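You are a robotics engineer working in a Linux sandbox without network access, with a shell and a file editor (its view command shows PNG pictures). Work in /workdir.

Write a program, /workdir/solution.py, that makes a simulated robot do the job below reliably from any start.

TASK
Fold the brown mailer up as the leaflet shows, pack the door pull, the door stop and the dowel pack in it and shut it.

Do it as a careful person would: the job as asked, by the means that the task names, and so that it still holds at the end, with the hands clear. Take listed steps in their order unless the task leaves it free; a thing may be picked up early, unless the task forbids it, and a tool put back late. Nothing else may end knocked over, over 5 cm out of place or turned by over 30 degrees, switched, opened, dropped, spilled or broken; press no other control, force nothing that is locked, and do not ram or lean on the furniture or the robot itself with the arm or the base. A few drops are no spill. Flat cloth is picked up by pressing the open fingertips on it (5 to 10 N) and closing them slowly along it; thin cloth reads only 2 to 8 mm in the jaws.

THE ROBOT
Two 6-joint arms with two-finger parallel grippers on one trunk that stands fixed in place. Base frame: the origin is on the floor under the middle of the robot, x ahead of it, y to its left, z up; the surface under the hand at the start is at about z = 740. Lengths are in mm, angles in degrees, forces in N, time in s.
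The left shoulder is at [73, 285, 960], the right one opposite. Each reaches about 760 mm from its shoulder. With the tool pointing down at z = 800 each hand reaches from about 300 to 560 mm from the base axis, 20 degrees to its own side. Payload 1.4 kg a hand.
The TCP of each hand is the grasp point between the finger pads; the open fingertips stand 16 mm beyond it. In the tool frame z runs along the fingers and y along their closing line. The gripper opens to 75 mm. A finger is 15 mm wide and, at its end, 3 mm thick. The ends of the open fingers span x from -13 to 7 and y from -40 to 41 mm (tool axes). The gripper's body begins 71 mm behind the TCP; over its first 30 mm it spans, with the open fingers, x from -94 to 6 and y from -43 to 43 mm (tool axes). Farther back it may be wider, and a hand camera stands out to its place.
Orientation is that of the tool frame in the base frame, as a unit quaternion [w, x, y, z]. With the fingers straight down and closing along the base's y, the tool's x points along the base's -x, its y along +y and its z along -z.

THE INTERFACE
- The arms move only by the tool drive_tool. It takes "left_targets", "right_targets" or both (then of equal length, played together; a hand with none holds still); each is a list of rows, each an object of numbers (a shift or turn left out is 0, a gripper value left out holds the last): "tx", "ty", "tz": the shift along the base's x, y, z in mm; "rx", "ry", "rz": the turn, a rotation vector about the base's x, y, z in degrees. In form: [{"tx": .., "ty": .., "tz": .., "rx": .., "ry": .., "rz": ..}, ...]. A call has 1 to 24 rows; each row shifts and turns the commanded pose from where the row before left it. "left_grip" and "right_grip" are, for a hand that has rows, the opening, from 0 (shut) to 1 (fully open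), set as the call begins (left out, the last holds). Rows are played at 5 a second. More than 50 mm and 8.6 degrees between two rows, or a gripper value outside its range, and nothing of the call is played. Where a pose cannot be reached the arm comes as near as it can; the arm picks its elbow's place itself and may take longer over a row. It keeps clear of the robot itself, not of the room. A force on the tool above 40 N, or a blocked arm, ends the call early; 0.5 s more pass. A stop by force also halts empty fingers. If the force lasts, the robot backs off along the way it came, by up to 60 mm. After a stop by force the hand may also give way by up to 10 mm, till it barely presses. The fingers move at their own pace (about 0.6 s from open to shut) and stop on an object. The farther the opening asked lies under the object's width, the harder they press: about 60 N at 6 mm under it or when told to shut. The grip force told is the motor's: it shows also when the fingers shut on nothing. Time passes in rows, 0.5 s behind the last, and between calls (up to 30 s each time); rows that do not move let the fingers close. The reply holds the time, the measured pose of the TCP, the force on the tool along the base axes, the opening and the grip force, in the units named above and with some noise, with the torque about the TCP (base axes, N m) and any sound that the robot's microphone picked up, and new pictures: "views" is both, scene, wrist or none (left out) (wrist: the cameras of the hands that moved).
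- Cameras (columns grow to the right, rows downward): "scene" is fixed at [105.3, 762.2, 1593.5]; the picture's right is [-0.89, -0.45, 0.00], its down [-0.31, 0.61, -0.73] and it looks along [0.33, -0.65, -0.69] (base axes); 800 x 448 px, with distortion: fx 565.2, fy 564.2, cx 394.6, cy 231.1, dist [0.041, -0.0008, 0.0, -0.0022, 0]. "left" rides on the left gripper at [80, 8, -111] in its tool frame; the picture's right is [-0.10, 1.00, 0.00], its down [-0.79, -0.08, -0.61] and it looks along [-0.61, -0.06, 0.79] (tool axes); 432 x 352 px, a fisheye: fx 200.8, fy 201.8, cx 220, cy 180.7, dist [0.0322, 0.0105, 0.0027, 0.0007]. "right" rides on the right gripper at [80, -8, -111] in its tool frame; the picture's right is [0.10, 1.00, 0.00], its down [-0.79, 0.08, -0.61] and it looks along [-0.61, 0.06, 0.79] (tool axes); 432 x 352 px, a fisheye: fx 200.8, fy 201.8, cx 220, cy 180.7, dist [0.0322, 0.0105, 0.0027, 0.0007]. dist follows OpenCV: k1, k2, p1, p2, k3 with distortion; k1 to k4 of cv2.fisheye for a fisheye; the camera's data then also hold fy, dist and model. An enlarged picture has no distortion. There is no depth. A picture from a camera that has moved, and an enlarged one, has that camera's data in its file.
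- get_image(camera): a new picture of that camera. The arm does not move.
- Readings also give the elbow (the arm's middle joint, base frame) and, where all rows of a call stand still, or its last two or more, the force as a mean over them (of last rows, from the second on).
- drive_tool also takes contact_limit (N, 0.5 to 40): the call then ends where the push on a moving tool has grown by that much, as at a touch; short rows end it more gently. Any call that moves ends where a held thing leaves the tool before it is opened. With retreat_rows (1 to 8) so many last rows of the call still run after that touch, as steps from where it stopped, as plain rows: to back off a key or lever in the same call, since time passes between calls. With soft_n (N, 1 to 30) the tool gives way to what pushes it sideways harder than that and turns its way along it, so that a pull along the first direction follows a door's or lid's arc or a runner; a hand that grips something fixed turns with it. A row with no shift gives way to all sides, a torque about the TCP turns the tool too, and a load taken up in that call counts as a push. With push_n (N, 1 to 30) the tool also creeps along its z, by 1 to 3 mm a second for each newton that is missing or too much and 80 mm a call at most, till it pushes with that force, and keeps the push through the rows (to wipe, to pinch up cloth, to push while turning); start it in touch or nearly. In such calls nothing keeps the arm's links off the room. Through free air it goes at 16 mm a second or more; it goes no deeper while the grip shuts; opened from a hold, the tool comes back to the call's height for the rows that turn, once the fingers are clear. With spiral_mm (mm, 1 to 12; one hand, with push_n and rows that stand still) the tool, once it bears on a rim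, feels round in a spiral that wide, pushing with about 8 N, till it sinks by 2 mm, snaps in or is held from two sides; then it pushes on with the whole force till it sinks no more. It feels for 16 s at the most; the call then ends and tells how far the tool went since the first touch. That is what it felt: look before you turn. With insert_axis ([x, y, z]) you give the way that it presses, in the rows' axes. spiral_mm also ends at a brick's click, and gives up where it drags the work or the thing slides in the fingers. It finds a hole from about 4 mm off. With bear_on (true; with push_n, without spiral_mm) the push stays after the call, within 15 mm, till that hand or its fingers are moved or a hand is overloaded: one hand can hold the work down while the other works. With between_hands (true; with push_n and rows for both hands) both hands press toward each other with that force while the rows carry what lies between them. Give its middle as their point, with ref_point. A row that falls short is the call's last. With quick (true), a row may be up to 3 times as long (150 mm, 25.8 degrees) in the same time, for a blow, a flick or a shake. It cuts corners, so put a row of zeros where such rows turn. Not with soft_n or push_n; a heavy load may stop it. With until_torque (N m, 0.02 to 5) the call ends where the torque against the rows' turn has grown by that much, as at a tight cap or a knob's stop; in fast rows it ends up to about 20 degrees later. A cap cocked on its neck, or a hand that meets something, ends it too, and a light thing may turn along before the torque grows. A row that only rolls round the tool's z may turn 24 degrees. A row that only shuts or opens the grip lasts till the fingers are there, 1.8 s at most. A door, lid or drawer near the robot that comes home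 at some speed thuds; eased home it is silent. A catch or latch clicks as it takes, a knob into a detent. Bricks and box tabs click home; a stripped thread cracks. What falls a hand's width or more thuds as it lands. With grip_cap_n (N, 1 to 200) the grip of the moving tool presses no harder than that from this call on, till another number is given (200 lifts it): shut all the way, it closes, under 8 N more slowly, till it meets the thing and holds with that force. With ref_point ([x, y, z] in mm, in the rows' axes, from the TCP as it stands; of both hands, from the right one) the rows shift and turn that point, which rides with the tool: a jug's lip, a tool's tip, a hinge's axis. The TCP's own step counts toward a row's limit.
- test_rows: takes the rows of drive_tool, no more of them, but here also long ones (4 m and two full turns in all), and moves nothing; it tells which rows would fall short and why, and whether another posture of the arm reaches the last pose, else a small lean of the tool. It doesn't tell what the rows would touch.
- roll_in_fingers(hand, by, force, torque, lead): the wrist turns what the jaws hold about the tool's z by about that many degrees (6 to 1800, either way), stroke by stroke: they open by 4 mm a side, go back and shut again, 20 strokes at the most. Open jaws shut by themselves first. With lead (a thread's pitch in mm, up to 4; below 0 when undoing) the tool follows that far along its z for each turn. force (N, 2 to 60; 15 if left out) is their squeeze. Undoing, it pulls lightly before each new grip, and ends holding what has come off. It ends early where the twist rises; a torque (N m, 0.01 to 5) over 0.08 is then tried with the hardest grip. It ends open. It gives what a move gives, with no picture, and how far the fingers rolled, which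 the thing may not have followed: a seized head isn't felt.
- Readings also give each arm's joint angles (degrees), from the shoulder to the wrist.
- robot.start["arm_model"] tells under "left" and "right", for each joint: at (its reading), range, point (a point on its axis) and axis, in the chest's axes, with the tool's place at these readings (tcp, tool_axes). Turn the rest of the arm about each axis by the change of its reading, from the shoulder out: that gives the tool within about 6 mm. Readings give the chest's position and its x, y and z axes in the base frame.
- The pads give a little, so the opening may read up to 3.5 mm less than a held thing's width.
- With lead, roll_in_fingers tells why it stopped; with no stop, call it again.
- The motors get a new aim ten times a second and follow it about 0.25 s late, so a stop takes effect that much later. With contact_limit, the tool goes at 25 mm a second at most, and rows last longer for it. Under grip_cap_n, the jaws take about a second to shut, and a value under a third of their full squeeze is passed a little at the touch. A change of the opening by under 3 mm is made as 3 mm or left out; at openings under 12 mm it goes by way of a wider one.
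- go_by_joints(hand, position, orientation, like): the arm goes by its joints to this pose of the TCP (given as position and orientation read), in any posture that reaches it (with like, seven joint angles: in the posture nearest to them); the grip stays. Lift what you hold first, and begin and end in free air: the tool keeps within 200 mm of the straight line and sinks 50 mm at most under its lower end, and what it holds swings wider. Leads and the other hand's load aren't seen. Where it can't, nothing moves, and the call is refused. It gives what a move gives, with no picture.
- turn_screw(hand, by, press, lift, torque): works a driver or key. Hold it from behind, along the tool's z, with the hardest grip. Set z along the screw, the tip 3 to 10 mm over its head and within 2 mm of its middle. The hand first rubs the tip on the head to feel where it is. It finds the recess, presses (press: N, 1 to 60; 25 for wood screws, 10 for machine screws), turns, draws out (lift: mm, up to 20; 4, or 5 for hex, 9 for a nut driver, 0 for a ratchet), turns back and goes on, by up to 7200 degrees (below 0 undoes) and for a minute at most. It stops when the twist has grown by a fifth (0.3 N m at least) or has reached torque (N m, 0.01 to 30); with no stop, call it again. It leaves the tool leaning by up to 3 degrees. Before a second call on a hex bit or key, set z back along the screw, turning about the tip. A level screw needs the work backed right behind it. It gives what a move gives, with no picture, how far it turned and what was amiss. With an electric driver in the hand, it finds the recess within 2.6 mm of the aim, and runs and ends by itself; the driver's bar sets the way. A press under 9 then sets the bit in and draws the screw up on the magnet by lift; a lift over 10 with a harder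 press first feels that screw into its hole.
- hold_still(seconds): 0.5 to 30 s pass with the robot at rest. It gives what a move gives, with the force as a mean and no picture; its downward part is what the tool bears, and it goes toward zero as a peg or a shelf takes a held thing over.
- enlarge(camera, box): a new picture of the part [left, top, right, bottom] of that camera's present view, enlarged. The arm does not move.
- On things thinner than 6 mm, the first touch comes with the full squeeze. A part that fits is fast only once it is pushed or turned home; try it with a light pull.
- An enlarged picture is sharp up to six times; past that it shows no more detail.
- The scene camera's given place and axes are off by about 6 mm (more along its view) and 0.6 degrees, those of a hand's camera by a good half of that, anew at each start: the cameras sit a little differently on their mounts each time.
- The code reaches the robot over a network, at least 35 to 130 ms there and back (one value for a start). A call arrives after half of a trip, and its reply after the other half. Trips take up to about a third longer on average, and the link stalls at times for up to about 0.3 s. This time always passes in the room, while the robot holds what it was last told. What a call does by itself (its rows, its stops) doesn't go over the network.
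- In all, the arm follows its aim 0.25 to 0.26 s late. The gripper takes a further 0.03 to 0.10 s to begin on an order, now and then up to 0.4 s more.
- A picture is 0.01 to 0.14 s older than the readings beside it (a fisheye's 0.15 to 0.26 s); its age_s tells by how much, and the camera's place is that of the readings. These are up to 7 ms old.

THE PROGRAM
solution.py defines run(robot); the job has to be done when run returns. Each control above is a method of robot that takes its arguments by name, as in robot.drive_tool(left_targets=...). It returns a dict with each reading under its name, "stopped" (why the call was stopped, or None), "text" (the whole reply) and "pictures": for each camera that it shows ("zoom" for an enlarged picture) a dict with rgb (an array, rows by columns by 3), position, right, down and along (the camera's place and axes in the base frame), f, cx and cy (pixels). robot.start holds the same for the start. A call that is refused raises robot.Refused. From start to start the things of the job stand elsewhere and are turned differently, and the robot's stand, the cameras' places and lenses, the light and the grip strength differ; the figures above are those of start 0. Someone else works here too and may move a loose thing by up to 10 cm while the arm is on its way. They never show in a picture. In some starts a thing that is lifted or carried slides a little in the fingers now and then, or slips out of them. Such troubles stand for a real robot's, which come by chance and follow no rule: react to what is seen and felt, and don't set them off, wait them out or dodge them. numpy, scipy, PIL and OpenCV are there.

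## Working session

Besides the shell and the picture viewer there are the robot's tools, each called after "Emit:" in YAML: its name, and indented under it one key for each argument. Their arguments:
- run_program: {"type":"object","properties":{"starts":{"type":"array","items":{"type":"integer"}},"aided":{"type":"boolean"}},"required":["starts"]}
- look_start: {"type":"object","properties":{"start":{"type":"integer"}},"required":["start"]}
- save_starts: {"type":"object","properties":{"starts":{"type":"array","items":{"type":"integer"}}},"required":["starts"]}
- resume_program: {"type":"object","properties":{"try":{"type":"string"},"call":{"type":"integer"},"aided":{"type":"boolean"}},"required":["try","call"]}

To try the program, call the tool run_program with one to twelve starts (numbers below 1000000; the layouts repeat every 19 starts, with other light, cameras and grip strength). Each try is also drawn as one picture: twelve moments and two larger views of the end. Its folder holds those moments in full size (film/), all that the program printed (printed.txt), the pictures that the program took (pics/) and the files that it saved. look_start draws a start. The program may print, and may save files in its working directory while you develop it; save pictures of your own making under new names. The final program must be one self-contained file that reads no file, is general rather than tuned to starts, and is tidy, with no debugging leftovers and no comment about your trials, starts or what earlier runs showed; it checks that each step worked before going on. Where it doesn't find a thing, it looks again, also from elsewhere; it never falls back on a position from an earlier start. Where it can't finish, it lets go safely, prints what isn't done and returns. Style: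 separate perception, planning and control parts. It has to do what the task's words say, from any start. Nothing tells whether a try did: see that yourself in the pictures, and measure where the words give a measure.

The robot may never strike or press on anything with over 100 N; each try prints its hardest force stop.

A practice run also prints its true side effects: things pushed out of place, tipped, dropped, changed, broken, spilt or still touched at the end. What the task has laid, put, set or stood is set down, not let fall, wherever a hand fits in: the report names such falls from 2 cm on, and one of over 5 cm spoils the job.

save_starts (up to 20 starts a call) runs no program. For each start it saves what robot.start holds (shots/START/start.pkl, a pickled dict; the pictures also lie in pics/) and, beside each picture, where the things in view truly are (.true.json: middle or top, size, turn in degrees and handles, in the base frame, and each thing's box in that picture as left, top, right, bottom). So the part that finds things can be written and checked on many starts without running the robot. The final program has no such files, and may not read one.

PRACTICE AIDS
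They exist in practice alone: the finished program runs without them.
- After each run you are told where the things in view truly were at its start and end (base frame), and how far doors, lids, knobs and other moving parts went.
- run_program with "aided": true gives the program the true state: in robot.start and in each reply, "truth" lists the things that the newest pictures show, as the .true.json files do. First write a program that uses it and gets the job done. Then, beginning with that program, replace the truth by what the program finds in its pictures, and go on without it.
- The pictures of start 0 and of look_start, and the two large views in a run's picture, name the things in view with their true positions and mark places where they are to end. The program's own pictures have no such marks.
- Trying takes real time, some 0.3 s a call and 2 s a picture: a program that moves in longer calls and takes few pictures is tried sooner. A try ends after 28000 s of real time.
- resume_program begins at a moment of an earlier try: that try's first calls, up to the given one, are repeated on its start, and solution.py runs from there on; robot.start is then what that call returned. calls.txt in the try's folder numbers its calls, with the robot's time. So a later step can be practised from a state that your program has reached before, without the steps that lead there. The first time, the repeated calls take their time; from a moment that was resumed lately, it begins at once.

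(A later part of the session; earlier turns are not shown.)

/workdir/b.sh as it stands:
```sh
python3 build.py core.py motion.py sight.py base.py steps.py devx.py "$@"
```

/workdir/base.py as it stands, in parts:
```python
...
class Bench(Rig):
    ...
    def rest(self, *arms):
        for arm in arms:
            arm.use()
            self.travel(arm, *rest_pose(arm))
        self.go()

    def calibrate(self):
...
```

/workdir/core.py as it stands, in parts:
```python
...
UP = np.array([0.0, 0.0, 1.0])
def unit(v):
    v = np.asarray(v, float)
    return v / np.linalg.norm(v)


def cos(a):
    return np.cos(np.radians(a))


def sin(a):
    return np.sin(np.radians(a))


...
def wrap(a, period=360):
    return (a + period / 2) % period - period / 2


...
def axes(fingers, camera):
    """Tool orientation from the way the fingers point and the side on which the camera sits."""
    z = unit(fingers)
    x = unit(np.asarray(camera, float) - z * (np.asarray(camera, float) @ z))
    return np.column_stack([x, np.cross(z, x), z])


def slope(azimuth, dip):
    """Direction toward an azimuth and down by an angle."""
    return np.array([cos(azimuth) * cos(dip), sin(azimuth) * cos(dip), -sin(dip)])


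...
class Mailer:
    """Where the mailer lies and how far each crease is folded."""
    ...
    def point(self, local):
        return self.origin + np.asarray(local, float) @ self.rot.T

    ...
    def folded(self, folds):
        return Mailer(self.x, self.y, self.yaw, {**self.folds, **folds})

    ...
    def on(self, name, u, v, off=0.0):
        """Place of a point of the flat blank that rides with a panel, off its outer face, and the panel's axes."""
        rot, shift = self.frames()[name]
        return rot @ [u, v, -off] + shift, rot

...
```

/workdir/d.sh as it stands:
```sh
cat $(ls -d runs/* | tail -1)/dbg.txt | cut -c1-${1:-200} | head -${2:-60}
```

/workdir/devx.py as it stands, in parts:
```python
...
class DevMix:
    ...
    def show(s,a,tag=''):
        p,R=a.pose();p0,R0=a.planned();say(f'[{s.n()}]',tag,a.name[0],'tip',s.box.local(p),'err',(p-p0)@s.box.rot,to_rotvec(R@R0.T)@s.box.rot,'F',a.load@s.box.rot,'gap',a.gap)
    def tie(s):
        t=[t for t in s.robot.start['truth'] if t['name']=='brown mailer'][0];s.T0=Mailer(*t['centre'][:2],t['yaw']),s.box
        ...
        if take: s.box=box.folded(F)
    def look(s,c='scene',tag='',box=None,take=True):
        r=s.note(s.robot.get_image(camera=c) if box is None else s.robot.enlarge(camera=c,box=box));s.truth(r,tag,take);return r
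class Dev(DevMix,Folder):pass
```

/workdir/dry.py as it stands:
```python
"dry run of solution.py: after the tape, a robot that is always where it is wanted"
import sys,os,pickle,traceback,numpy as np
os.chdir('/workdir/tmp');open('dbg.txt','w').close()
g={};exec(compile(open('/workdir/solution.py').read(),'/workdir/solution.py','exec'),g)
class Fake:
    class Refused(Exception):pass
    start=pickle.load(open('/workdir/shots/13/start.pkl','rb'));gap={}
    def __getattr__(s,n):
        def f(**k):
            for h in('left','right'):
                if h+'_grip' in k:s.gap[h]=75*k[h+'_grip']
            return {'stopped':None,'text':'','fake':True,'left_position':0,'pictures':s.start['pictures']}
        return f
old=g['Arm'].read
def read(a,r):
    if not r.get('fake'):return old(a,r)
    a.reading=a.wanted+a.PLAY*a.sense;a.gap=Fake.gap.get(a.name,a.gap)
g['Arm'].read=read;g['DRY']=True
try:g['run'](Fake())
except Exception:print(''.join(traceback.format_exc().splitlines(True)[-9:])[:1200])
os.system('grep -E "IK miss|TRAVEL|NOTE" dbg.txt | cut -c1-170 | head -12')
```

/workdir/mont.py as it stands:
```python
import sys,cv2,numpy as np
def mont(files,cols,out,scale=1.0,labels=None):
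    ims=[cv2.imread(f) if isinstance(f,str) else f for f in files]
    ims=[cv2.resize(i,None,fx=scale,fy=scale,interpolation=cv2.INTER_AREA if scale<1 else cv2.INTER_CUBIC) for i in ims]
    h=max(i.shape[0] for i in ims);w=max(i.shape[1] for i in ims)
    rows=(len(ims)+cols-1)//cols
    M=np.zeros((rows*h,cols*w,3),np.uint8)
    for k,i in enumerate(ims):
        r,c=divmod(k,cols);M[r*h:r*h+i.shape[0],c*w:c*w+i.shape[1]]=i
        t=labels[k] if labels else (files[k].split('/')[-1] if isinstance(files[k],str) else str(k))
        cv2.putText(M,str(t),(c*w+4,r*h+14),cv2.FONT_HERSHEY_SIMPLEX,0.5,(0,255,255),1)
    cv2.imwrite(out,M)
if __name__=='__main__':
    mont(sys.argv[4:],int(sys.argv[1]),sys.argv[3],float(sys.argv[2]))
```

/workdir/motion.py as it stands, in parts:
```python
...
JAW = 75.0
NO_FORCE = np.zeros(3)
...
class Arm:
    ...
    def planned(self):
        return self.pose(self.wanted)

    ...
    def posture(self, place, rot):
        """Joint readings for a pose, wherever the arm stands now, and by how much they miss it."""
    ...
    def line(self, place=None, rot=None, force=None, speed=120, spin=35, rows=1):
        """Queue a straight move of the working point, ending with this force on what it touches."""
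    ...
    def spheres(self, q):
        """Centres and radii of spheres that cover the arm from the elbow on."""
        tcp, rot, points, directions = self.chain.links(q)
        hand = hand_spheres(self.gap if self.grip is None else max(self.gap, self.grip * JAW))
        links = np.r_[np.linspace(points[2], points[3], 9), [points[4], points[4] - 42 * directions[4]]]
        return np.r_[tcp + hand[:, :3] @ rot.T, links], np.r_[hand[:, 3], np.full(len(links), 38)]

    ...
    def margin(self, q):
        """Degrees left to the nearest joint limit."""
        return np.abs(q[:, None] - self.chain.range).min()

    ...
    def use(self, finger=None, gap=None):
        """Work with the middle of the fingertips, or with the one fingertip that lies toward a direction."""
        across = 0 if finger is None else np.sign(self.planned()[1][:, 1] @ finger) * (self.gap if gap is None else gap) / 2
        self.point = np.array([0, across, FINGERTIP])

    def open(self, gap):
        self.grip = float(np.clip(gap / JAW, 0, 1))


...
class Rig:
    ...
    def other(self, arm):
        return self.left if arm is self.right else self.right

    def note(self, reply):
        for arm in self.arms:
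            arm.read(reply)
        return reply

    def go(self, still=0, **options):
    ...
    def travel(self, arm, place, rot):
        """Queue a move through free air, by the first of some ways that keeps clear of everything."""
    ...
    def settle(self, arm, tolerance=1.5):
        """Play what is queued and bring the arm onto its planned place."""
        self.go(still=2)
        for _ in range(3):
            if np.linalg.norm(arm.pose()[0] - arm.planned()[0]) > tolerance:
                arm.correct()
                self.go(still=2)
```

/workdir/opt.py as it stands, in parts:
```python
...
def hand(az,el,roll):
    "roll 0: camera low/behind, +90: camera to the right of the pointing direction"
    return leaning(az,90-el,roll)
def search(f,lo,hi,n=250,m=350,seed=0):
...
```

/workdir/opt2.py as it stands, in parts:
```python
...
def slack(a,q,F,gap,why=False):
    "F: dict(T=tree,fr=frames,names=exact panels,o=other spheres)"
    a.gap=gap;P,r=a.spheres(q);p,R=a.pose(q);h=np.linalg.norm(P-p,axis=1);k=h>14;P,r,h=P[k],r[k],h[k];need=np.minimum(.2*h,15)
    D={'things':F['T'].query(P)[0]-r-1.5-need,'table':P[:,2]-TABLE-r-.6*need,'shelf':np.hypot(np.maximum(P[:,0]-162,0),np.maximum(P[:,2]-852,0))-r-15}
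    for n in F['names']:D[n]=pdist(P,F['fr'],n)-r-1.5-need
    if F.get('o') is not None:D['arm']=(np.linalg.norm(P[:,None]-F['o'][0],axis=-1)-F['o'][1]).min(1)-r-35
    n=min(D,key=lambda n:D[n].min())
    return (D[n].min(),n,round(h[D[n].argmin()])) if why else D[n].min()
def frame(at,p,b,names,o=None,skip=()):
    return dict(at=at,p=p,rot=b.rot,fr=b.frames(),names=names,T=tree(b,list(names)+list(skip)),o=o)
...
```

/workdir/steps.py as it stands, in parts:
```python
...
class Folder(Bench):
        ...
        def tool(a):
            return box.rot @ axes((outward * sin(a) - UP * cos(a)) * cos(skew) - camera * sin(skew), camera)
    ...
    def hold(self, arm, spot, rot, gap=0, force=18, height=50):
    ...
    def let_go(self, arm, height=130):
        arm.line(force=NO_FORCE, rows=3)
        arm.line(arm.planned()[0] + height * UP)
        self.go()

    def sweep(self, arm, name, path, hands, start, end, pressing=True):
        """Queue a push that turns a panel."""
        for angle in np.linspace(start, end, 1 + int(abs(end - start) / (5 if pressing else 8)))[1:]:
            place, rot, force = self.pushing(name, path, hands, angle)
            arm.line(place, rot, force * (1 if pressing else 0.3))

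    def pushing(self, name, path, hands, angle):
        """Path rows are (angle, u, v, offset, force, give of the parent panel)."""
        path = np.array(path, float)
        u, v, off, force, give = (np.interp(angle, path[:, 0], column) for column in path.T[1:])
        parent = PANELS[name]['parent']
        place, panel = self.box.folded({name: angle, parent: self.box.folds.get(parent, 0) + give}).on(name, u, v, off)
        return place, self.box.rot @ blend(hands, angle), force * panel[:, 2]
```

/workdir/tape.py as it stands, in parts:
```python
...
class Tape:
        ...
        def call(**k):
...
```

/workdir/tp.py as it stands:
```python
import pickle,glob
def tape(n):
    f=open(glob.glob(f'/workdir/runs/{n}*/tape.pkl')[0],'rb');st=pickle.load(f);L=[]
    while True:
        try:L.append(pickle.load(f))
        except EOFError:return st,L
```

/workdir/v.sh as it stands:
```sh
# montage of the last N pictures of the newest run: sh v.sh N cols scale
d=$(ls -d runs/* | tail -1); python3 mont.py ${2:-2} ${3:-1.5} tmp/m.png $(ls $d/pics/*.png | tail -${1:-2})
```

Emit:
resume_program:
  try: "055_start13"
  call: 186
  aided: true

```text
start 13: the program ran to its end; ended at 516 s after 12 calls; force stops 0; side effects: fittings front is still touched; fittings right side is still touched; fittings right inner is still touched; picture: runs/056_start13/film.png
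truly, at the start (base frame, mm): brown mailer middle [391.0, -43.0, 741.0], turned -131.0 degrees; door pull middle [493.0, 400.0, 748.0], turned -93.0 degrees; brown mailer inside top [394.0, -46.0, 743.0], turned -131.0 degrees; door stop middle [296.0, -409.0, 748.0], turned -58.0 degrees; dowel pack middle [652.0, -384.0, 748.0], turned -60.0 degrees; brown mailer front wall middle [315.0, 23.0, 741.0], turned to 0.0 degrees (shut 90.0, open 0.0); brown mailer right front ear middle [228.0, -78.0, 741.0], turned to -0.0 degrees (shut 90.0, open 0.0); brown mailer right wall top middle [268.0, -182.0, 741.0], turned to 0.0 degrees (shut 90.0, open 0.0); brown mailer right outer wall middle [295.0, -152.0, 741.0], turned to 0.0 degrees (shut 90.0, open 0.0); brown mailer right inner wall middle [242.0, -211.0, 741.0], turned to 0.0 degrees (shut 90.0, open 0.0); brown mailer left front ear middle [405.0, 123.0, 741.0], turned to -0.0 degrees (shut 90.0, open 0.0); brown mailer right back ear middle [377.0, -209.0, 741.0], turned to 0.0 degrees (shut 90.0, open 0.0); brown mailer left outer wall middle [486.0, 66.0, 741.0], turned to 0.0 degrees (shut 90.0, open 0.0); brown mailer back wall middle [466.0, -109.0, 741.0], turned to -0.0 degrees (shut 90.0, open 0.0); brown mailer right lid wing middle [458.0, -268.0, 741.0], turned to 0.0 degrees (shut 90.0, open 0.0); brown mailer left wall top middle [513.0, 96.0, 741.0], turned to 0.0 degrees (shut 90.0, open 0.0)
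truly, at the end (base frame, mm): brown mailer middle [430.0, 12.0, 741.0], turned -92.0 degrees; door pull middle [493.0, 400.0, 748.0], turned -93.0 degrees; brown mailer inside top [434.0, 12.0, 743.0], turned -92.0 degrees; door stop middle [296.0, -409.0, 748.0], turned -58.0 degrees; dowel pack middle [652.0, -384.0, 748.0], turned -60.0 degrees; brown mailer right inner wall middle [426.0, -69.0, 794.0], turned to 116.8 degrees (shut 90.0, open 0.0); brown mailer right outer wall middle [425.0, -96.0, 778.0], turned to 90.3 degrees (shut 90.0, open 0.0); brown mailer right wall top middle [425.0, -94.0, 818.0], turned to 21.5 degrees (shut 90.0, open 0.0); brown mailer right front ear middle [389.0, -89.0, 778.0], turned to 93.2 degrees (shut 90.0, open 0.0); brown mailer right back ear middle [469.0, -94.0, 782.0], turned to 90.8 degrees (shut 90.0, open 0.0); brown mailer front wall middle [365.0, 15.0, 778.0], turned to 88.2 degrees (shut 90.0, open 0.0); brown mailer left front ear middle [370.0, 149.0, 777.0], turned to -0.9 degrees (shut 90.0, open 0.0); brown mailer back wall middle [502.0, 9.0, 777.0], turned to 77.3 degrees (shut 90.0, open 0.0); brown mailer left outer wall middle [436.0, 157.0, 742.0], turned to 0.2 degrees (shut 90.0, open 0.0); brown mailer right lid wing middle [518.0, -116.0, 874.0], turned to 0.5 degrees (shut 90.0, open 0.0); brown mailer left wall top middle [438.0, 197.0, 742.0], turned to -0.0 degrees (shut 90.0, open 0.0)
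truly, parts that move: brown mailer front wall turns from 90 (shut) to 0 (open) degrees: 0 at the start, 0 to 88.4 on the way, 88.2 at the end; brown mailer right front ear turns from 90 (shut) to 0 (open) degrees: -0 at the start, -0 to 93.2 on the way, 93.2 at the end; brown mailer right wall top turns from 90 (shut) to 0 (open) degrees: 0 at the start, 0 to 21.5 on the way, 21.5 at the end; brown mailer right outer wall turns from 90 (shut) to 0 (open) degrees: 0 at the start, 0 to 90.4 on the way, 90.3 at the end; brown mailer right inner wall turns from 90 (shut) to 0 (open) degrees: 0 at the start, 0 to 118 on the way, 116.8 at the end; brown mailer left front ear turns from 90 (shut) to 0 (open) degrees: -0 at the start, -0.9 to -0 on the way, -0.9 at the end; brown mailer right back ear turns from 90 (shut) to 0 (open) degrees: 0 at the start, 0 to 91.3 on the way, 90.8 at the end; brown mailer left outer wall turns from 90 (shut) to 0 (open) degrees: 0 at the start, 0 to 0.2 on the way, 0.2 at the end
```

```bash
cd /workdir; sh d.sh; sh v.sh 6 3 1
```

```text
--- live after call 186
[186]  TRUTH 429 10 z741 yaw -93.5 tilt 0 back=75 front=88 Lfe=-1 Rbe=91 Rfe=93 Rinner=112 Router=90 Rtop=14
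[187]  r tip [108.3  -9.9  53.5] err [-3.7  5.1  8.5] [ 1.2  0.5 -0.2] F [ 3.8 -3.6  5.6] gap 36.1
[188]  TRUTH 429 10 z741 yaw -93.5 tilt 0 back=75 front=88 Lfe=-1 Rbe=90 Rfe=93 Rinner=118 Router=90 Rtop=12
[189]  r tip [103.9  -9.3  52.2] err [-8.1  5.7 12.2] [1.3 1.  0.2] F [-0.6 -1.8 11.9] gap 34.6
[190]  TRUTH 429 10 z741 yaw -93.5 tilt 0 back=76 front=88 Lfe=-1 Rbe=90 Rfe=93 Rinner=117 Router=90 Rtop=15
[191]  r tip [101.2  -9.   51.8] err [-10.8   6.   13.8] [1.4 1.9 0.2] F [-0.9  1.   6.5] gap 33.4
[192]  TRUTH 429 10 z741 yaw -93.5 tilt 0 back=76 front=88 Lfe=-1 Rbe=90 Rfe=93 Rinner=117 Router=90 Rtop=16
[193]  r tip [99.3 -9.1 51.8] err [-12.7   5.9  13.8] [1.6 2.6 0.2] F [-2.1  0.4  5.9] gap 31.9
[194]  TRUTH 429 10 z741 yaw -93.5 tilt 0 back=76 front=88 Lfe=-1 Rbe=90 Rfe=93 Rinner=118 Router=90 Rtop=17
[195]  r tip [99.6 -9.3 49.4] err [-12.4   5.7  29.4] [1.4 2.3 0.6] F [ 2.7 -5.2 19.3] gap 30.8
[196]  TRUTH 429 10 z741 yaw -92.5 tilt 0 back=77 front=88 Lfe=-1 Rbe=90 Rfe=93 Rinner=117 Router=90 Rtop=21
[197]  r tip [108.9  -3.9  34.7] err [-7.1 11.1 14.7] [2.5 1.1 0.3] F [ 3.  -3.6  7.7] gap 45.1
[198]  TRUTH 429 10 z741 yaw -92.5 tilt 0 back=77 front=88 Lfe=-1 Rbe=91 Rfe=93 Rinner=117 Router=90 Rtop=21
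```

View /workdir/tmp/m.png

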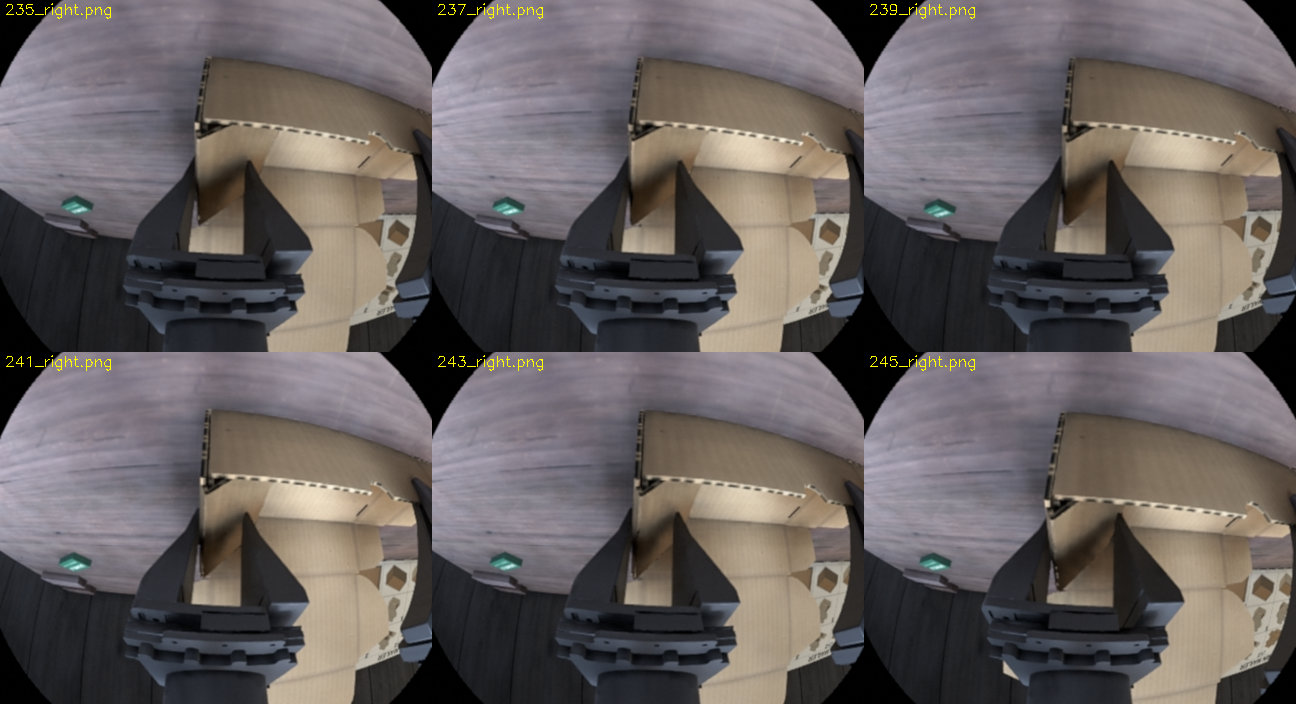

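```bash
cd /workdir
cat runs/048*/dbg.txt | cut -c1-150; grep -n -A14 'def back(tag)' runs/048*/solution.py | cut -c1-220
```

```text
--- live after call 94
[94]  TRUTH 388 -44 z741 yaw -130.5 tilt 0 back=62 front=137 Lfe=-5 Rfe=-5
[95]  l tip [-46.1 -29.2  33.2] err [-1.1 -5.7 -2.6] [-1.7 -0.1  0. ] F [-1.  -7.   5.6] gap 0.0
[96]  TRUTH 388 -44 z741 yaw -130.5 tilt 0 back=62 front=139 Lfe=-9 Rfe=-9
[97]  l tip [-46.2 -28.5  33. ] err [-1.2 -5.1 -2.8] [-1.7 -0.1  0. ] F [-1.5 -6.5  6.5] gap 0.0
[98]  TRUTH 388 -44 z741 yaw -130.5 tilt 0 back=62 front=140 Lfe=-10 Rfe=-10
[100] after 60s TRUTH 388 -44 z741 yaw -130.5 tilt 0 back=62 front=83 Lfe=-1 Rfe=-1 Rwing=1
[103] cycle TRUTH 388 -44 z741 yaw -130.5 tilt 0 back=62 front=83 Lfe=-1 Rfe=-1 Rwing=1
[106] cycle TRUTH 388 -44 z741 yaw -130.5 tilt 0 back=62 front=83 Lfe=-1 Rfe=-1 Rwing=1
[109] cycle TRUTH 388 -44 z741 yaw -130.5 tilt 0 back=62 front=83 Lfe=-1 Rfe=-1 Rwing=1
[111] 10 l tip [-50.9 -14.5  36.5] err [-5.9  9.   0.7] [1.3 1.3 0.7] F [ 0.5 -6.9  9.9] gap 0.0
[112]  TRUTH 388 -44 z741 yaw -130.5 tilt 0 back=62 front=145 Lfe=-22 Rfe=-22
[113] 18 l tip [-52.1 -10.5  30. ] err [-7.1 13.  -5.8] [1.8 2.9 0.9] F [ 1.6 -7.4 11.6] gap 0.0
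[114]  TRUTH 388 -44 z741 yaw -130.5 tilt 0 back=62 front=152 Lfe=-44 Rfe=-44
[115] 28 l tip [-55.1  -6.4  21.2] err [-10.1  17.1 -14.6] [2.3 4.9 1. ] F [ 2.8 -9.9 14.4] gap 0.0
[116]  TRUTH 388 -44 z741 yaw -130.5 tilt 0 back=62 front=160 Lfe=-69 Rfe=-72
[118] after hard TRUTH 388 -44 z741 yaw -130.5 tilt 0 back=62 front=92 Lfe=-35 Rfe=-36 Rwing=1
915:    def back(tag):
916-        H.sweep(L,'front',FRONT,FRONTH,143,58,False);H.go(still=2);H.look('left',tag,take=False);H.sweep(L,'front',FRONT,FRONTH,58,143);H.go(still=1)
917-    for i in range(2):H.note(robot.hold_still(seconds=30));H.show(L);H.look('left',take=False)
918-    back('after 60s')
919-    for i in range(3):back('cycle')
920-    p,r,f=H.pushing('front',FRONT,FRONTH,143)
921-    for F in(10,18,28):L.line(force=unit(f)*F+[0,0,-2],rows=4);H.go(still=4);H.show(L,F);H.look('left',take=False)
922-    back('after hard')
923-def run(robot):part1(robot)
924-
925-RESUME=('039_start13', 94)
926-import pickle as _pk
927-class Tape:
928-    "development only: records replies; replays the first calls of an earlier try before going live"
929-    def __init__(s,robot):
```

```bash
cd /workdir && cat > y1.py <<'EOF'
BACK=[(17,65,272,24,.5,0),(42,65,272,13,1,0),(63,65,189,9,1.2,0),(85,65,150,8,2,0),(110,60,118,7,2.5,0),(142,55,116,4,4,0),(160,55,116,4,4,0)]
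BACKH=[(a,axes(f,c)) for a,f,c in[(17,(-.9,-.1,-.42),(0,-1,.1)),(45,(-.9,-.25,-.3),(0,-.7,.7)),(70,(-.8,-.45,-.35),(0,-.9,.45)),(110,(-.5,-.5,-.7),(0,-1,-.1)),(160,(-.2,-.1,-1),(0,-1,0))]]
FRONT=[(22,-45,-122,12,0,0),(70,-45,-120,6,2,0),(142,-45,-117,3,4,0)]
FRONTH=[(24,axes(slope(68,44),U)),(70,axes(slope(64,48),U)),(145,axes(slope(55,56),(1,-.6,0)))]
def dwell(H,s=8):H.note(H.robot.hold_still(seconds=s))
def part1(robot):
    H=Dev(robot);L,R=H.arms
    H.calibrate();H.tie();H.look('scene',take=False)
    H.pinch(R,np.array([50,-64,3]),-V,U,60);H.look('right')
    H.pinch(R,np.array([118,62.5,3]),V,U,60,shut=.72);H.look("right",take=False)
    H.box=b=H.box.folded({'back':18,'front':50})
    R.use();R.open(0);p,r,f=H.pushing('back',BACK,BACKH,17);H.travel(R,p+120*UP+b.rot@U*70,r);H.go(grip_cap_n=200)
    H.hold(L,(-8,-32,3),hand(108,45,100),height=130,force=14);H.show(L);H.look('right');b=H.box
    p,r,f=H.pushing('back',BACK,BACKH,17);R.line(p+b.rot@U*70);R.line(p,speed=60)
    for a,c in((17,92),(92,127)):H.sweep(R,'back',BACK,BACKH,a,c);H.go(still=1);H.show(R,c);H.look('right',take=False)
    L.line(force=NO_FORCE,rows=3);p,r=L.planned();L.line(p+b.rot@[10,-45,55],speed=80);H.go();H.box=b.folded({'back':128,'front':30});p,r,f=H.pushing('front',FRONT,FRONTH,22);H.travel(L,p+b.rot@[-40,-110,50],r);H.go();H.show(R);H.look('left',take=False)
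    for a,F in((135,3),(143,6),(152,10)):
        p,r,f=H.pushing('back',BACK,BACKH,a);R.line(p,r,F*unit(unit(f)-2*UP),rows=3)
    H.go(still=1);H.show(R);H.look('left',take=False);dwell(H,7);H.show(R);H.look('left',take=False)
    R.line(*H.pushing('back',BACK,BACKH,140),rows=4)
    H.sweep(R,'back',BACK[-3:],BACKH,140,70,False);R.line(R.planned()[0]+b.rot@[120,40,60],force=NO_FORCE);H.go();H.look('right');H.look('left')
    p,r,f=H.pushing('front',FRONT,FRONTH,22);H.travel(L,p+H.box.rot@[-15,-35,0],r);H.go()
    H.hold(R,(25,22,3),hand(165,70,0));H.show(R);H.look('right')
    p,r,f=H.pushing('front',FRONT,FRONTH,22);L.line(p,speed=50)
    H.sweep(L,'front',FRONT,FRONTH,22,149);H.go(still=1);H.show(L)
    dwell(H,7);H.look('left',take=False)
    H.sweep(L,'front',FRONT,FRONTH,149,70,False);L.line(L.planned()[0]+H.box.rot@[-20,-30,70],force=NO_FORCE);H.go();H.look('left');H.let_go(R,80);H.look('right')
    return H
EOF
cat > y2.py <<'EOF'
EAR=lambda s,m:[(a,m*u,s*v,o,f,g) for a,u,v,o,f,g in[(-45,150,102,6,0,0),(0,150,102,6,0,0),(50,148,104,6,.8,3),(90,141,108,6,1.2,2),(145,154,92,3,2,0)]]
FEH=[(0,hand(168,40,-20)),(70,hand(180,42,-20)),(145,hand(189,45,10))]
BEH=[(0,hand(190,30,55)),(70,hand(145,40,60)),(145,hand(130,52,50))]
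def mirror(arm,rot):
    return np.diag([-arm.side,1,1])@rot@np.diag([1,-arm.side,1])
def at(H,arm,u,v,z):return H.box.point((-arm.side*u,v,z))
def way(H,arm,d):return H.box.rot@(np.array(d,float)*[-arm.side,1,1])
def wall_pose(b,arm,u=55,lean=25,depth=25):
    s=arm.side;p,fr=b.on('front',-s*u,-137+depth);z=fr[:,1]*cos(lean)+s*fr[:,0]*sin(lean)
    return p,axes(z,-s*fr[:,0])
def grasp_wall(H,arm,angle=None):
    p,r=wall_pose(H.box,arm);arm.use();arm.open(40);H.travel(arm,p-55*r[:,2],r);arm.line(p,speed=60);H.go(still=1)
    arm.open(0);H.go(still=5,grip_cap_n=30);H.show(arm)
    if angle:
        H.box=H.box.folded({'front':angle});arm.line(*wall_pose(H.box,arm),force=-4*UP,rows=3);H.go(still=1)
def release_wall(H,arm):
    arm.line(force=NO_FORCE,rows=2);H.go();arm.open(40);H.go(still=2);p,r=arm.planned();arm.line(p-60*r[:,2]);H.go()
def carry(H,arm,goal):
    box=H.box;spin=wrap(goal.yaw-box.yaw);count=1+int(max(abs(spin)/2.5,np.linalg.norm(goal.origin-box.origin)/8))
    for f in (1-cos(np.linspace(0,180,count+3)[1:]))/2:
        H.box=Mailer(*(box.origin+f*(goal.origin-box.origin))[:2],box.yaw+f*spin,box.folds);arm.line(*wall_pose(H.box,arm))
    H.settle(arm);H.show(arm)
def pinch(H,arm,spot,outward,camera,peak,skew=0,shut=.86):
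    box=H.box;tool=lambda a:box.rot@axes((outward*sin(a)-UP*cos(a))*cos(skew)-camera*sin(skew),camera)
    place=box.point(spot);arm.use();arm.open(JAW);H.travel(arm,place+box.rot@outward*JAW/2+70*UP,tool(-5));H.go()
    arm.use(-box.rot@outward,JAW);arm.line(place+12*UP,speed=70);H.settle(arm);H.show(arm,'over')
    arm.line(place-5*UP,speed=20);H.go(still=1);H.show(arm,'landed');arm.line(place-3*UP,force=-18*UP,rows=4);H.go(still=1);H.show(arm,'pressed')
    arm.open(shut*JAW);H.go(still=5,grip_cap_n=14);arm.use(-box.rot@outward);arm.line(place-3*UP,tool(peak),spin=20);H.go(still=15);H.show(arm,'tilted');H.look(arm.name,take=False)
    arm.open(JAW);H.go(still=2);arm.line(force=NO_FORCE,rows=3);arm.line(place+30*UP);arm.line(place+110*UP,tool(10),spin=45);H.go(still=1)
def ear(H,arm,wall,peak=140):
    name=f'{arm.name} {wall} ear';P=EAR(1 if wall=='back' else -1,-arm.side);K=[(a,mirror(arm,r)) for a,r in(BEH if wall=='back' else FEH)];a0=min(H.box.folds[name],0)-20
    arm.use();arm.open(0);p,r,f=H.pushing(name,P,K,a0);H.travel(arm,p-35*r[:,2],r);arm.line(p,speed=60);H.go(grip_cap_n=200)
    for a,b in((a0,90),(90,peak)):H.sweep(arm,name,P,K,a,b);H.go(still=1);H.show(arm,b);H.look(arm.name,take=False)
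    dwell(H,6)
    H.sweep(arm,name,[P[2],P[-1]],K,peak,70,False);arm.line(arm.planned()[0]+way(H,arm,[50,0,60]),force=NO_FORCE);H.go();H.look(arm.name)
def part2(robot):
    H=part1(robot);L,R=H.arms
    H.rest(R);grasp_wall(H,L);carry(H,L,Mailer(420,0,-90));release_wall(H,L);H.look('left')
    for a in(L,R):
        pinch(H,a,np.array([-a.side*186,0,3]),-a.side*U,-V,55,skew=25);H.look(a.name)
        if a is L:H.rest(L)
    for a in(L,R):
        o=H.other(a);grasp_wall(H,o,87);H.look(a.name)
        ear(H,a,'front');ear(H,a,'back')
        if a is L:release_wall(H,R);H.travel(R,at(H,R,250,-40,130),H.box.rot@hand(170,60,45));H.go();H.look('right')
    return H
def run(robot):part2(robot)
EOF
sh b.sh y1.py y2.py 051_start13:82; python3 dry.py
```

```text
   TRAVEL right lack 2.5 ends 59.2 -0.7
   IK miss travel left 38.6 [325.5 111.9 790.4] [  14.3   25.7  158.   -42.1   40.  -118. ]
  File "/workdir/solution.py", line 959, in part2
    H.rest(R);grasp_wall(H,L);carry(H,L,Mailer(420,0,-90));release_wall(H,L);H.look('left')
              ~~~~~~~~~~^^^^^
  File "/workdir/solution.py", line 933, in grasp_wall
    p,r=wall_pose(H.box,arm);arm.use();arm.open(40);H.travel(arm,p-55*r[:,2],r);arm.line(p,speed=60);H.go(still=1)
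                                                    ~~~~~~~~^^^^^^^^^^^^^^^^^^^
  File "/workdir/solution.py", line 434, in travel
    raise Setback(f'the {arm.name} arm cannot reach there')
Setback: the left arm cannot reach there
```

```bash
cd /workdir && python3 - <<'EOF'
s=open('y1.py').read()
s=s.replace("force=NO_FORCE);H.go();H.look('right');H.look('left')","force=NO_FORCE);H.go();H.expect(back=90);H.look('right');H.look('left')")
s=s.replace("force=NO_FORCE);H.go();H.look('left');H.let_go(R,80)","force=NO_FORCE);H.go();H.expect(front=83);H.look('left');H.let_go(R,80)")
open('y1.py','w').write(s)
s=open('y2.py').read()
s=s.replace("skew=25);H.look","skew=25);H.expect(**{a.name+' inner':25});H.look").replace("a0=min(H.box.folds[name],0)","a0=min(H.box.folds.get(name,0),0)").replace("force=NO_FORCE);H.go();H.look(arm.name)","force=NO_FORCE);H.go();H.expect(**{name:85});H.look(arm.name)")
open('y2.py','w').write(s)
s=open('devx.py').read()
s=s.replace("    def look(","    def expect(s,**k):s.box=s.box.folded(k)\n    def look(")
open('devx.py','w').write(s)
EOF
sh b.sh y1.py y2.py 051_start13:82; python3 dry.py
```

```text
   TRAVEL right lack 21.3 ends 59.2 -9.6
   TRAVEL right lack 13.4 ends -7.7 136.5
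```

```bash
cd /workdir && cat > g15.py <<'EOF'
from opt2 import *
from scipy.spatial.transform import Slerp
L,R=ARM['left'],ARM['right']
FH={26:axes(slope(68,44),U),90:axes(slope(62,50),U),145:axes(slope(55,56),(1,-.6,0))}
FF=[]
for x,y in((390,-30),(470,-30)):
  for a in(26,90,145):
    b=Mailer(x,y,-128,{'back':93,'front':a});L.gap=0;q,e=L.posture(b.on('front',-45,-118,5)[0],b.rot@FH[a])
    FF.append((b,frame(0,None,b,['front','back'],L.spheres(q),skip=['base','right outer','right top','right inner'])))
def f(x,why=False):
    S=[]
    for i,(b,F) in enumerate(FF):
        if i%3==0:q,e=R.posture(b.point((x[0],x[1],3)),b.rot@hand(*x[2:]))
        s=slack(R,q,F,0,True);S.append(min(s[0],margin(R,q)-8-e,14))
        if why:print(s,round(margin(R,q)))
    return min(S)+.1*x[3]-.03*abs(x[0]-10)
o=search(f,[-10,10,100,45,-110],[70,45,220,85,110],n=150,m=300)
print(o);f(o[0][1],True)
EOF
python3 g15.py
```

```text
[(np.float64(-0.6), array([ 38.2,  39.2, 135.7,  59.3, -47.8])), (np.float64(-2.6), array([ 29.6,  22.1, 155. ,  67.7, -36.6])), (np.float64(-7.0), array([ 64.5,  11.9, 122. ,  75.9, -51.1]))]
(np.float64(-5.24555472896218), 'things', 91) 37
(np.float64(-5.24555472896218), 'things', 91) 37
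(np.float64(-5.648163317503393), 'front', 65) 37
(np.float64(-5.244640655146426), 'things', 91) 55
(np.float64(-5.244640655146426), 'things', 91) 55
(np.float64(-5.64874295145901), 'front', 65) 55
```

```bash
cd /workdir && sed -i 's/H.hold(R,(25,22,3),hand(165,70,0))/H.hold(R,(38,35,3),hand(138,60,-45),force=15)/' y1.py && sh b.sh y1.py y2.py 051_start13:82; python3 dry.py
```

```text
   TRAVEL right lack 22.8 ends 59.2 19.2
   TRAVEL right lack 9.4 ends 19.8 136.5
```

Emit:
resume_program:
  try: "051_start13"
  call: 82
  aided: true

```text
start 13: the program crashed; ended at 415 s after 74 calls; force stops 0; side effects: fittings front is still touched; picture: runs/057_start13/film.png
truly, at the start (base frame, mm): brown mailer middle [391.0, -43.0, 741.0], turned -131.0 degrees; door pull middle [493.0, 400.0, 748.0], turned -93.0 degrees; brown mailer inside top [394.0, -46.0, 743.0], turned -131.0 degrees; door stop middle [296.0, -409.0, 748.0], turned -58.0 degrees; dowel pack middle [652.0, -384.0, 748.0], turned -60.0 degrees; brown mailer front wall middle [315.0, 23.0, 741.0], turned to 0.0 degrees (shut 90.0, open 0.0); brown mailer right front ear middle [228.0, -78.0, 741.0], turned to -0.0 degrees (shut 90.0, open 0.0); brown mailer right wall top middle [268.0, -182.0, 741.0], turned to 0.0 degrees (shut 90.0, open 0.0); brown mailer right outer wall middle [295.0, -152.0, 741.0], turned to 0.0 degrees (shut 90.0, open 0.0); brown mailer right inner wall middle [242.0, -211.0, 741.0], turned to 0.0 degrees (shut 90.0, open 0.0); brown mailer left front ear middle [405.0, 123.0, 741.0], turned to -0.0 degrees (shut 90.0, open 0.0); brown mailer right back ear middle [377.0, -209.0, 741.0], turned to 0.0 degrees (shut 90.0, open 0.0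); brown mailer left outer wall middle [486.0, 66.0, 741.0], turned to 0.0 degrees (shut 90.0, open 0.0); brown mailer back wall middle [466.0, -109.0, 741.0], turned to -0.0 degrees (shut 90.0, open 0.0); brown mailer right lid wing middle [458.0, -268.0, 741.0], turned to 0.0 degrees (shut 90.0, open 0.0); brown mailer left wall top middle [513.0, 96.0, 741.0], turned to 0.0 degrees (shut 90.0, open 0.0)
truly, at the end (base frame, mm): brown mailer middle [439.0, 13.0, 741.0], turned -94.0 degrees; door pull middle [493.0, 400.0, 748.0], turned -93.0 degrees; brown mailer inside top [443.0, 12.0, 743.0], turned -94.0 degrees; door stop middle [296.0, -409.0, 748.0], turned -58.0 degrees; dowel pack middle [652.0, -384.0, 748.0], turned -60.0 degrees; brown mailer front wall middle [372.0, 18.0, 778.0], turned to 85.9 degrees (shut 90.0, open 0.0); brown mailer right front ear middle [362.0, -116.0, 777.0], turned to -0.3 degrees (shut 90.0, open 0.0); brown mailer left inner wall middle [455.0, 231.0, 759.0], turned to 29.8 degrees (shut 90.0, open 0.0); brown mailer left wall top middle [453.0, 197.0, 742.0], turned to -0.2 degrees (shut 90.0, open 0.0); brown mailer left front ear middle [409.0, 122.0, 779.0], turned to 85.7 degrees (shut 90.0, open 0.0); brown mailer left outer wall middle [450.0, 157.0, 742.0], turned to 0.0 degrees (shut 90.0, open 0.0); brown mailer right outer wall middle [428.0, -132.0, 742.0], turned to 0.0 degrees (shut 90.0, open 0.0); brown mailer left back ear middle [522.0, 141.0, 775.0], turned to -0.7 degrees (shut 90.0, open 0.0); brown mailer left lid wing middle [547.0, 129.0, 873.0], turned to 0.0 degrees (shut 90.0, open 0.0); brown mailer back wall middle [512.0, 7.0, 777.0], turned to 74.7 degrees (shut 90.0, open 0.0); brown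 mailer right wall top middle [425.0, -172.0, 742.0], turned to 0.9 degrees (shut 90.0, open 0.0)
truly, parts that move: brown mailer front wall turns from 90 (shut) to 0 (open) degrees: 0 at the start, 0 to 116.9 on the way, 85.9 at the end; brown mailer right front ear turns from 90 (shut) to 0 (open) degrees: -0 at the start, -0.3 to -0 on the way, -0.3 at the end; brown mailer right wall top turns from 90 (shut) to 0 (open) degrees: 0 at the start, -0.3 to 0.9 on the way, 0.9 at the end; brown mailer right outer wall turns from 90 (shut) to 0 (open) degrees: 0 at the start, 0 to 0.1 on the way, 0 at the end; brown mailer right inner wall turns from 90 (shut) to 0 (open) degrees: 0 at the start, 0 to 1 on the way, 1 at the end; brown mailer left front ear turns from 90 (shut) to 0 (open) degrees: -0 at the start, -0 to 145.7 on the way, 85.7 at the end; brown mailer right back ear turns from 90 (shut) to 0 (open) degrees: 0 at the start, -14.9 to 0 on the way, -0.7 at the end; brown mailer left outer wall turns from 90 (shut) to 0 (open) degrees: 0 at the start, 0 to 0.1 on the way, 0 at the end
Traceback (most recent call last):
  File "solution.py", line 994, in run
    def run(robot): _run(Tape(robot))
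                    ~~~~^^^^^^^^^^^^^
  File "solution.py", line 969, in run
    def run(robot):part2(robot)
                   ~~~~~^^^^^^^
  File "solution.py", line 966, in part2
    ear(H,a,'front');ear(H,a,'back')
                     ~~~^^^^^^^^^^^^
  File "solution.py", line 954, in ear
    arm.use();arm.open(0);p,r,f=H.pushing(name,P,K,a0);H.travel(arm,p-35*r[:,2],r);arm.line(p,speed=60);H.go(grip_cap_n=200)
                                                       ~~~~~~~~^^^^^^^^^^^^^^^^^^^
  File "solution.py", line 434, in travel
    raise Setback(f'the {arm.name} arm cannot reach there')
<run_path>.Setback: the left arm cannot reach there
```

```bash
cd /workdir; sh d.sh 170 80
```

```text
--- live after call 82
[82]  TRUTH 385 -43 z741 yaw -131.5 tilt 0 back=126 front=26
[83]  r tip [59.5 20.4 34.3] err [4.5 0.5 4.8] [-0.1 -0.2  0.1] F [ 1.   4.3 11.6] gap 0.0
[84]  TRUTH 384 -42 z741 yaw -131.5 tilt 0 back=140 front=26 Rbe=-6
[85]  r tip [59.9 18.7 32.2] err [ 4.9 -1.3  2.7] [ 0.4 -0.7 -0.1] F [-0.7  3.2  7.4] gap 0.0
[86]  TRUTH 384 -42 z741 yaw -131.5 tilt 0 back=143 front=26 Rbe=-15
[88]  TRUTH 382 -41 z741 yaw -132.5 tilt 0 back=82 front=26
[89]  TRUTH 382 -41 z741 yaw -132.5 tilt 0 back=82 front=26
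   TRAVEL right lack 19.0 ends 59.2 31.1
[93]  r tip [41.6 30.6  2.2] err [ 3.6 -4.4 -0.8] [-0.7 -0.9  0.5] F [ 1.2 -1.6 19.9] gap 0.0
[94]  TRUTH 382 -41 z741 yaw -132.5 tilt 0 back=82 front=26
[96]  l tip [-47.6 -38.3  41.6] err [ -2.6 -18.2  10.2] [-3.9 -2.   0.7] F [ -4.  -14.8  17. ] gap 0.0
[98]  TRUTH 388 -43 z741 yaw -135.5 tilt 0 back=81 front=117
[100]  TRUTH 388 -43 z741 yaw -135.5 tilt 0 back=81 front=68
[102]  TRUTH 388 -43 z741 yaw -135.5 tilt 0 back=81 front=68
[108]  l tip [-54.1 -81.6  43.5] err [ 0.9  0.2 -2.6] [0.2 0.1 0.2] F [-0.6 -0.4  1.9] gap 2.8
[111]  l tip [-54.3 -81.6  47. ] err [0.7 0.2 0.9] [0.1 0.  0. ] F [ 2.3  1.1 -1.4] gap 2.8
[115]  TRUTH 419 -0 z741 yaw -90.5 tilt 0 back=79 front=66
[119] over l tip [-185.8    0.1   14.1] err [ 0.2  0.1 -0.9] [0.1 0.2 0. ] F [-0.4  2.7 -1.2] gap 74.7
[120] landed l tip [-186.8   -0.5    6.3] err [-0.8 -0.5  8.3] [-0.1  0.9  0.3] F [ 0.7 -4.3 13.4] gap 74.5
[121] pressed l tip [-189.    -6.2    1.6] err [-3.  -6.2  1.6] [-0.7  2.7 -1. ] F [ 4.5 -1.3 17.3] gap 74.2
[124] tilted l tip [-188.    -3.     3.6] err [-2.  -3.   3.6] [-1.4  1.4 -0.6] F [-1.1 -2.4 22.2] gap 64.9
[125]  TRUTH 419 1 z742 yaw -90.5 tilt 0 back=79 front=66 Linner=59
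[128]  TRUTH 419 2 z741 yaw -91.5 tilt 0 back=79 front=66 Linner=30
[133] over r tip [186.5   0.8  14.3] err [ 0.5  0.8 -0.7] [ 0.2 -0.3 -0.1] F [-0.5 -0.1 -1. ] gap 74.5
[134] landed r tip [186.8  -1.    6.1] err [ 0.8 -1.   8.1] [-0.4 -0.4 -0.2] F [-1.1 -4.8 14.2] gap 74.2
[135] pressed r tip [187.9  -6.2   1.9] err [ 1.9 -6.2  1.9] [-0.5 -1.9  0.7] F [-5.4  0.2 16.8] gap 74.0
[138] tilted r tip [191.2  -2.1   0.5] err [ 5.2 -2.1  0.5] [-1.3 -1.7  0.3] F [ 3.8 -0.7 18.9] gap 62.6
[139]  TRUTH 418 -0 z741 yaw -90.5 tilt 0 back=79 front=66
[142]  TRUTH 430 17 z741 yaw -93.5 tilt 0 back=74 front=66 Rinner=1 Rtop=1
[145]  r tip [ 52.8 -83.9  43.7] err [-2.2 -0.5 -1.8] [-0.1 -0.1  0.5] F [ 1.4 -1.8  0.9] gap 2.8
[147]  TRUTH 439 13 z741 yaw -94.5 tilt 0 back=75 front=85 Rinner=1 Rtop=1
[150] 90 l tip [-111.3  -29.9   47.4] err [-0.3  0.2  0.2] [ 0.  -0.   0.1] F [-1.1 -2.8  0.8] gap 0.0
[151]  TRUTH 438 11 z741 yaw -95.5 tilt 0 back=75 front=86 Lfe=85 Linner=30 Rtop=1
[152] 140 l tip [-69.1 -38.7  33.4] err [ 1.4 -5.4 -0.1] [-1.1 -0.5 -0.3] F [-0.1 -2.2  1.1] gap 0.0
[153]  TRUTH 438 11 z741 yaw -94.5 tilt 0 back=75 front=86 Lfe=146 Linner=30 Rtop=1
   IK miss left 2.5 [427.4 190.1 840.6] [   0.8   28.6  104.4   51.    42.9 -118. ]
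[156]  TRUTH 438 11 z741 yaw -94.5 tilt 0 back=75 front=86 Lfe=86 Linner=30 Rtop=1
   IK miss travel left 33.8 [551.8 177.8 790. ] [ -0.6  86.4  15.8  88.   33.2 -55.3]
```

```bash
cd /workdir && cat > pv.py <<'EOF'
"montage of the pictures of given calls: python3 pv.py RUN cols scale call..."
import sys,cv2
from tp import tape
from mont import mont
st,L=tape(sys.argv[1]);ims=[];lab=[]
for n in sys.argv[4:]:
    for k,p in L[int(n)-1][2]['pictures'].items():ims.append(p['rgb'][...,::-1].copy());lab.append(f'{n} {k}')
mont(ims,int(sys.argv[2]),'tmp/m.png',float(sys.argv[3]),lab)
EOF
python3 pv.py 057 3 1 98 125 139
sed -i 's/for a in(26,90,145)/for a in(90,110,125,145)/; s/FH\[a\]/FH[90 if a<120 else 145]/; s/i%3==0/i%4==0/; s/.back.:93/"back":86/; s/(390,-30),(470,-30)/(375,-60),(430,-20)/' g15.py; python3 g15.py
```

```text
[(np.float64(2.2), array([ 44.4,  21. , 166.1,  77.6, -22.3])), (np.float64(-0.1), array([ 39.7,  31.5, 149.3,  73.8, -42. ])), (np.float64(-4.0), array([ 16.5,  36.9, 158.4,  60.2, -19.6]))]
(np.float64(-4.573477416924227), 'things', 220) 43
(np.float64(-4.573477416924227), 'things', 220) 43
(np.float64(-4.573477416924227), 'things', 220) 43
(np.float64(-4.573477416924227), 'things', 220) 43
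(np.float64(-4.561578846863455), 'things', 91) 59
(np.float64(-4.561578846863455), 'things', 91) 59
(np.float64(-4.561578846863455), 'things', 91) 59
(np.float64(-4.561578846863455), 'things', 91) 59
```

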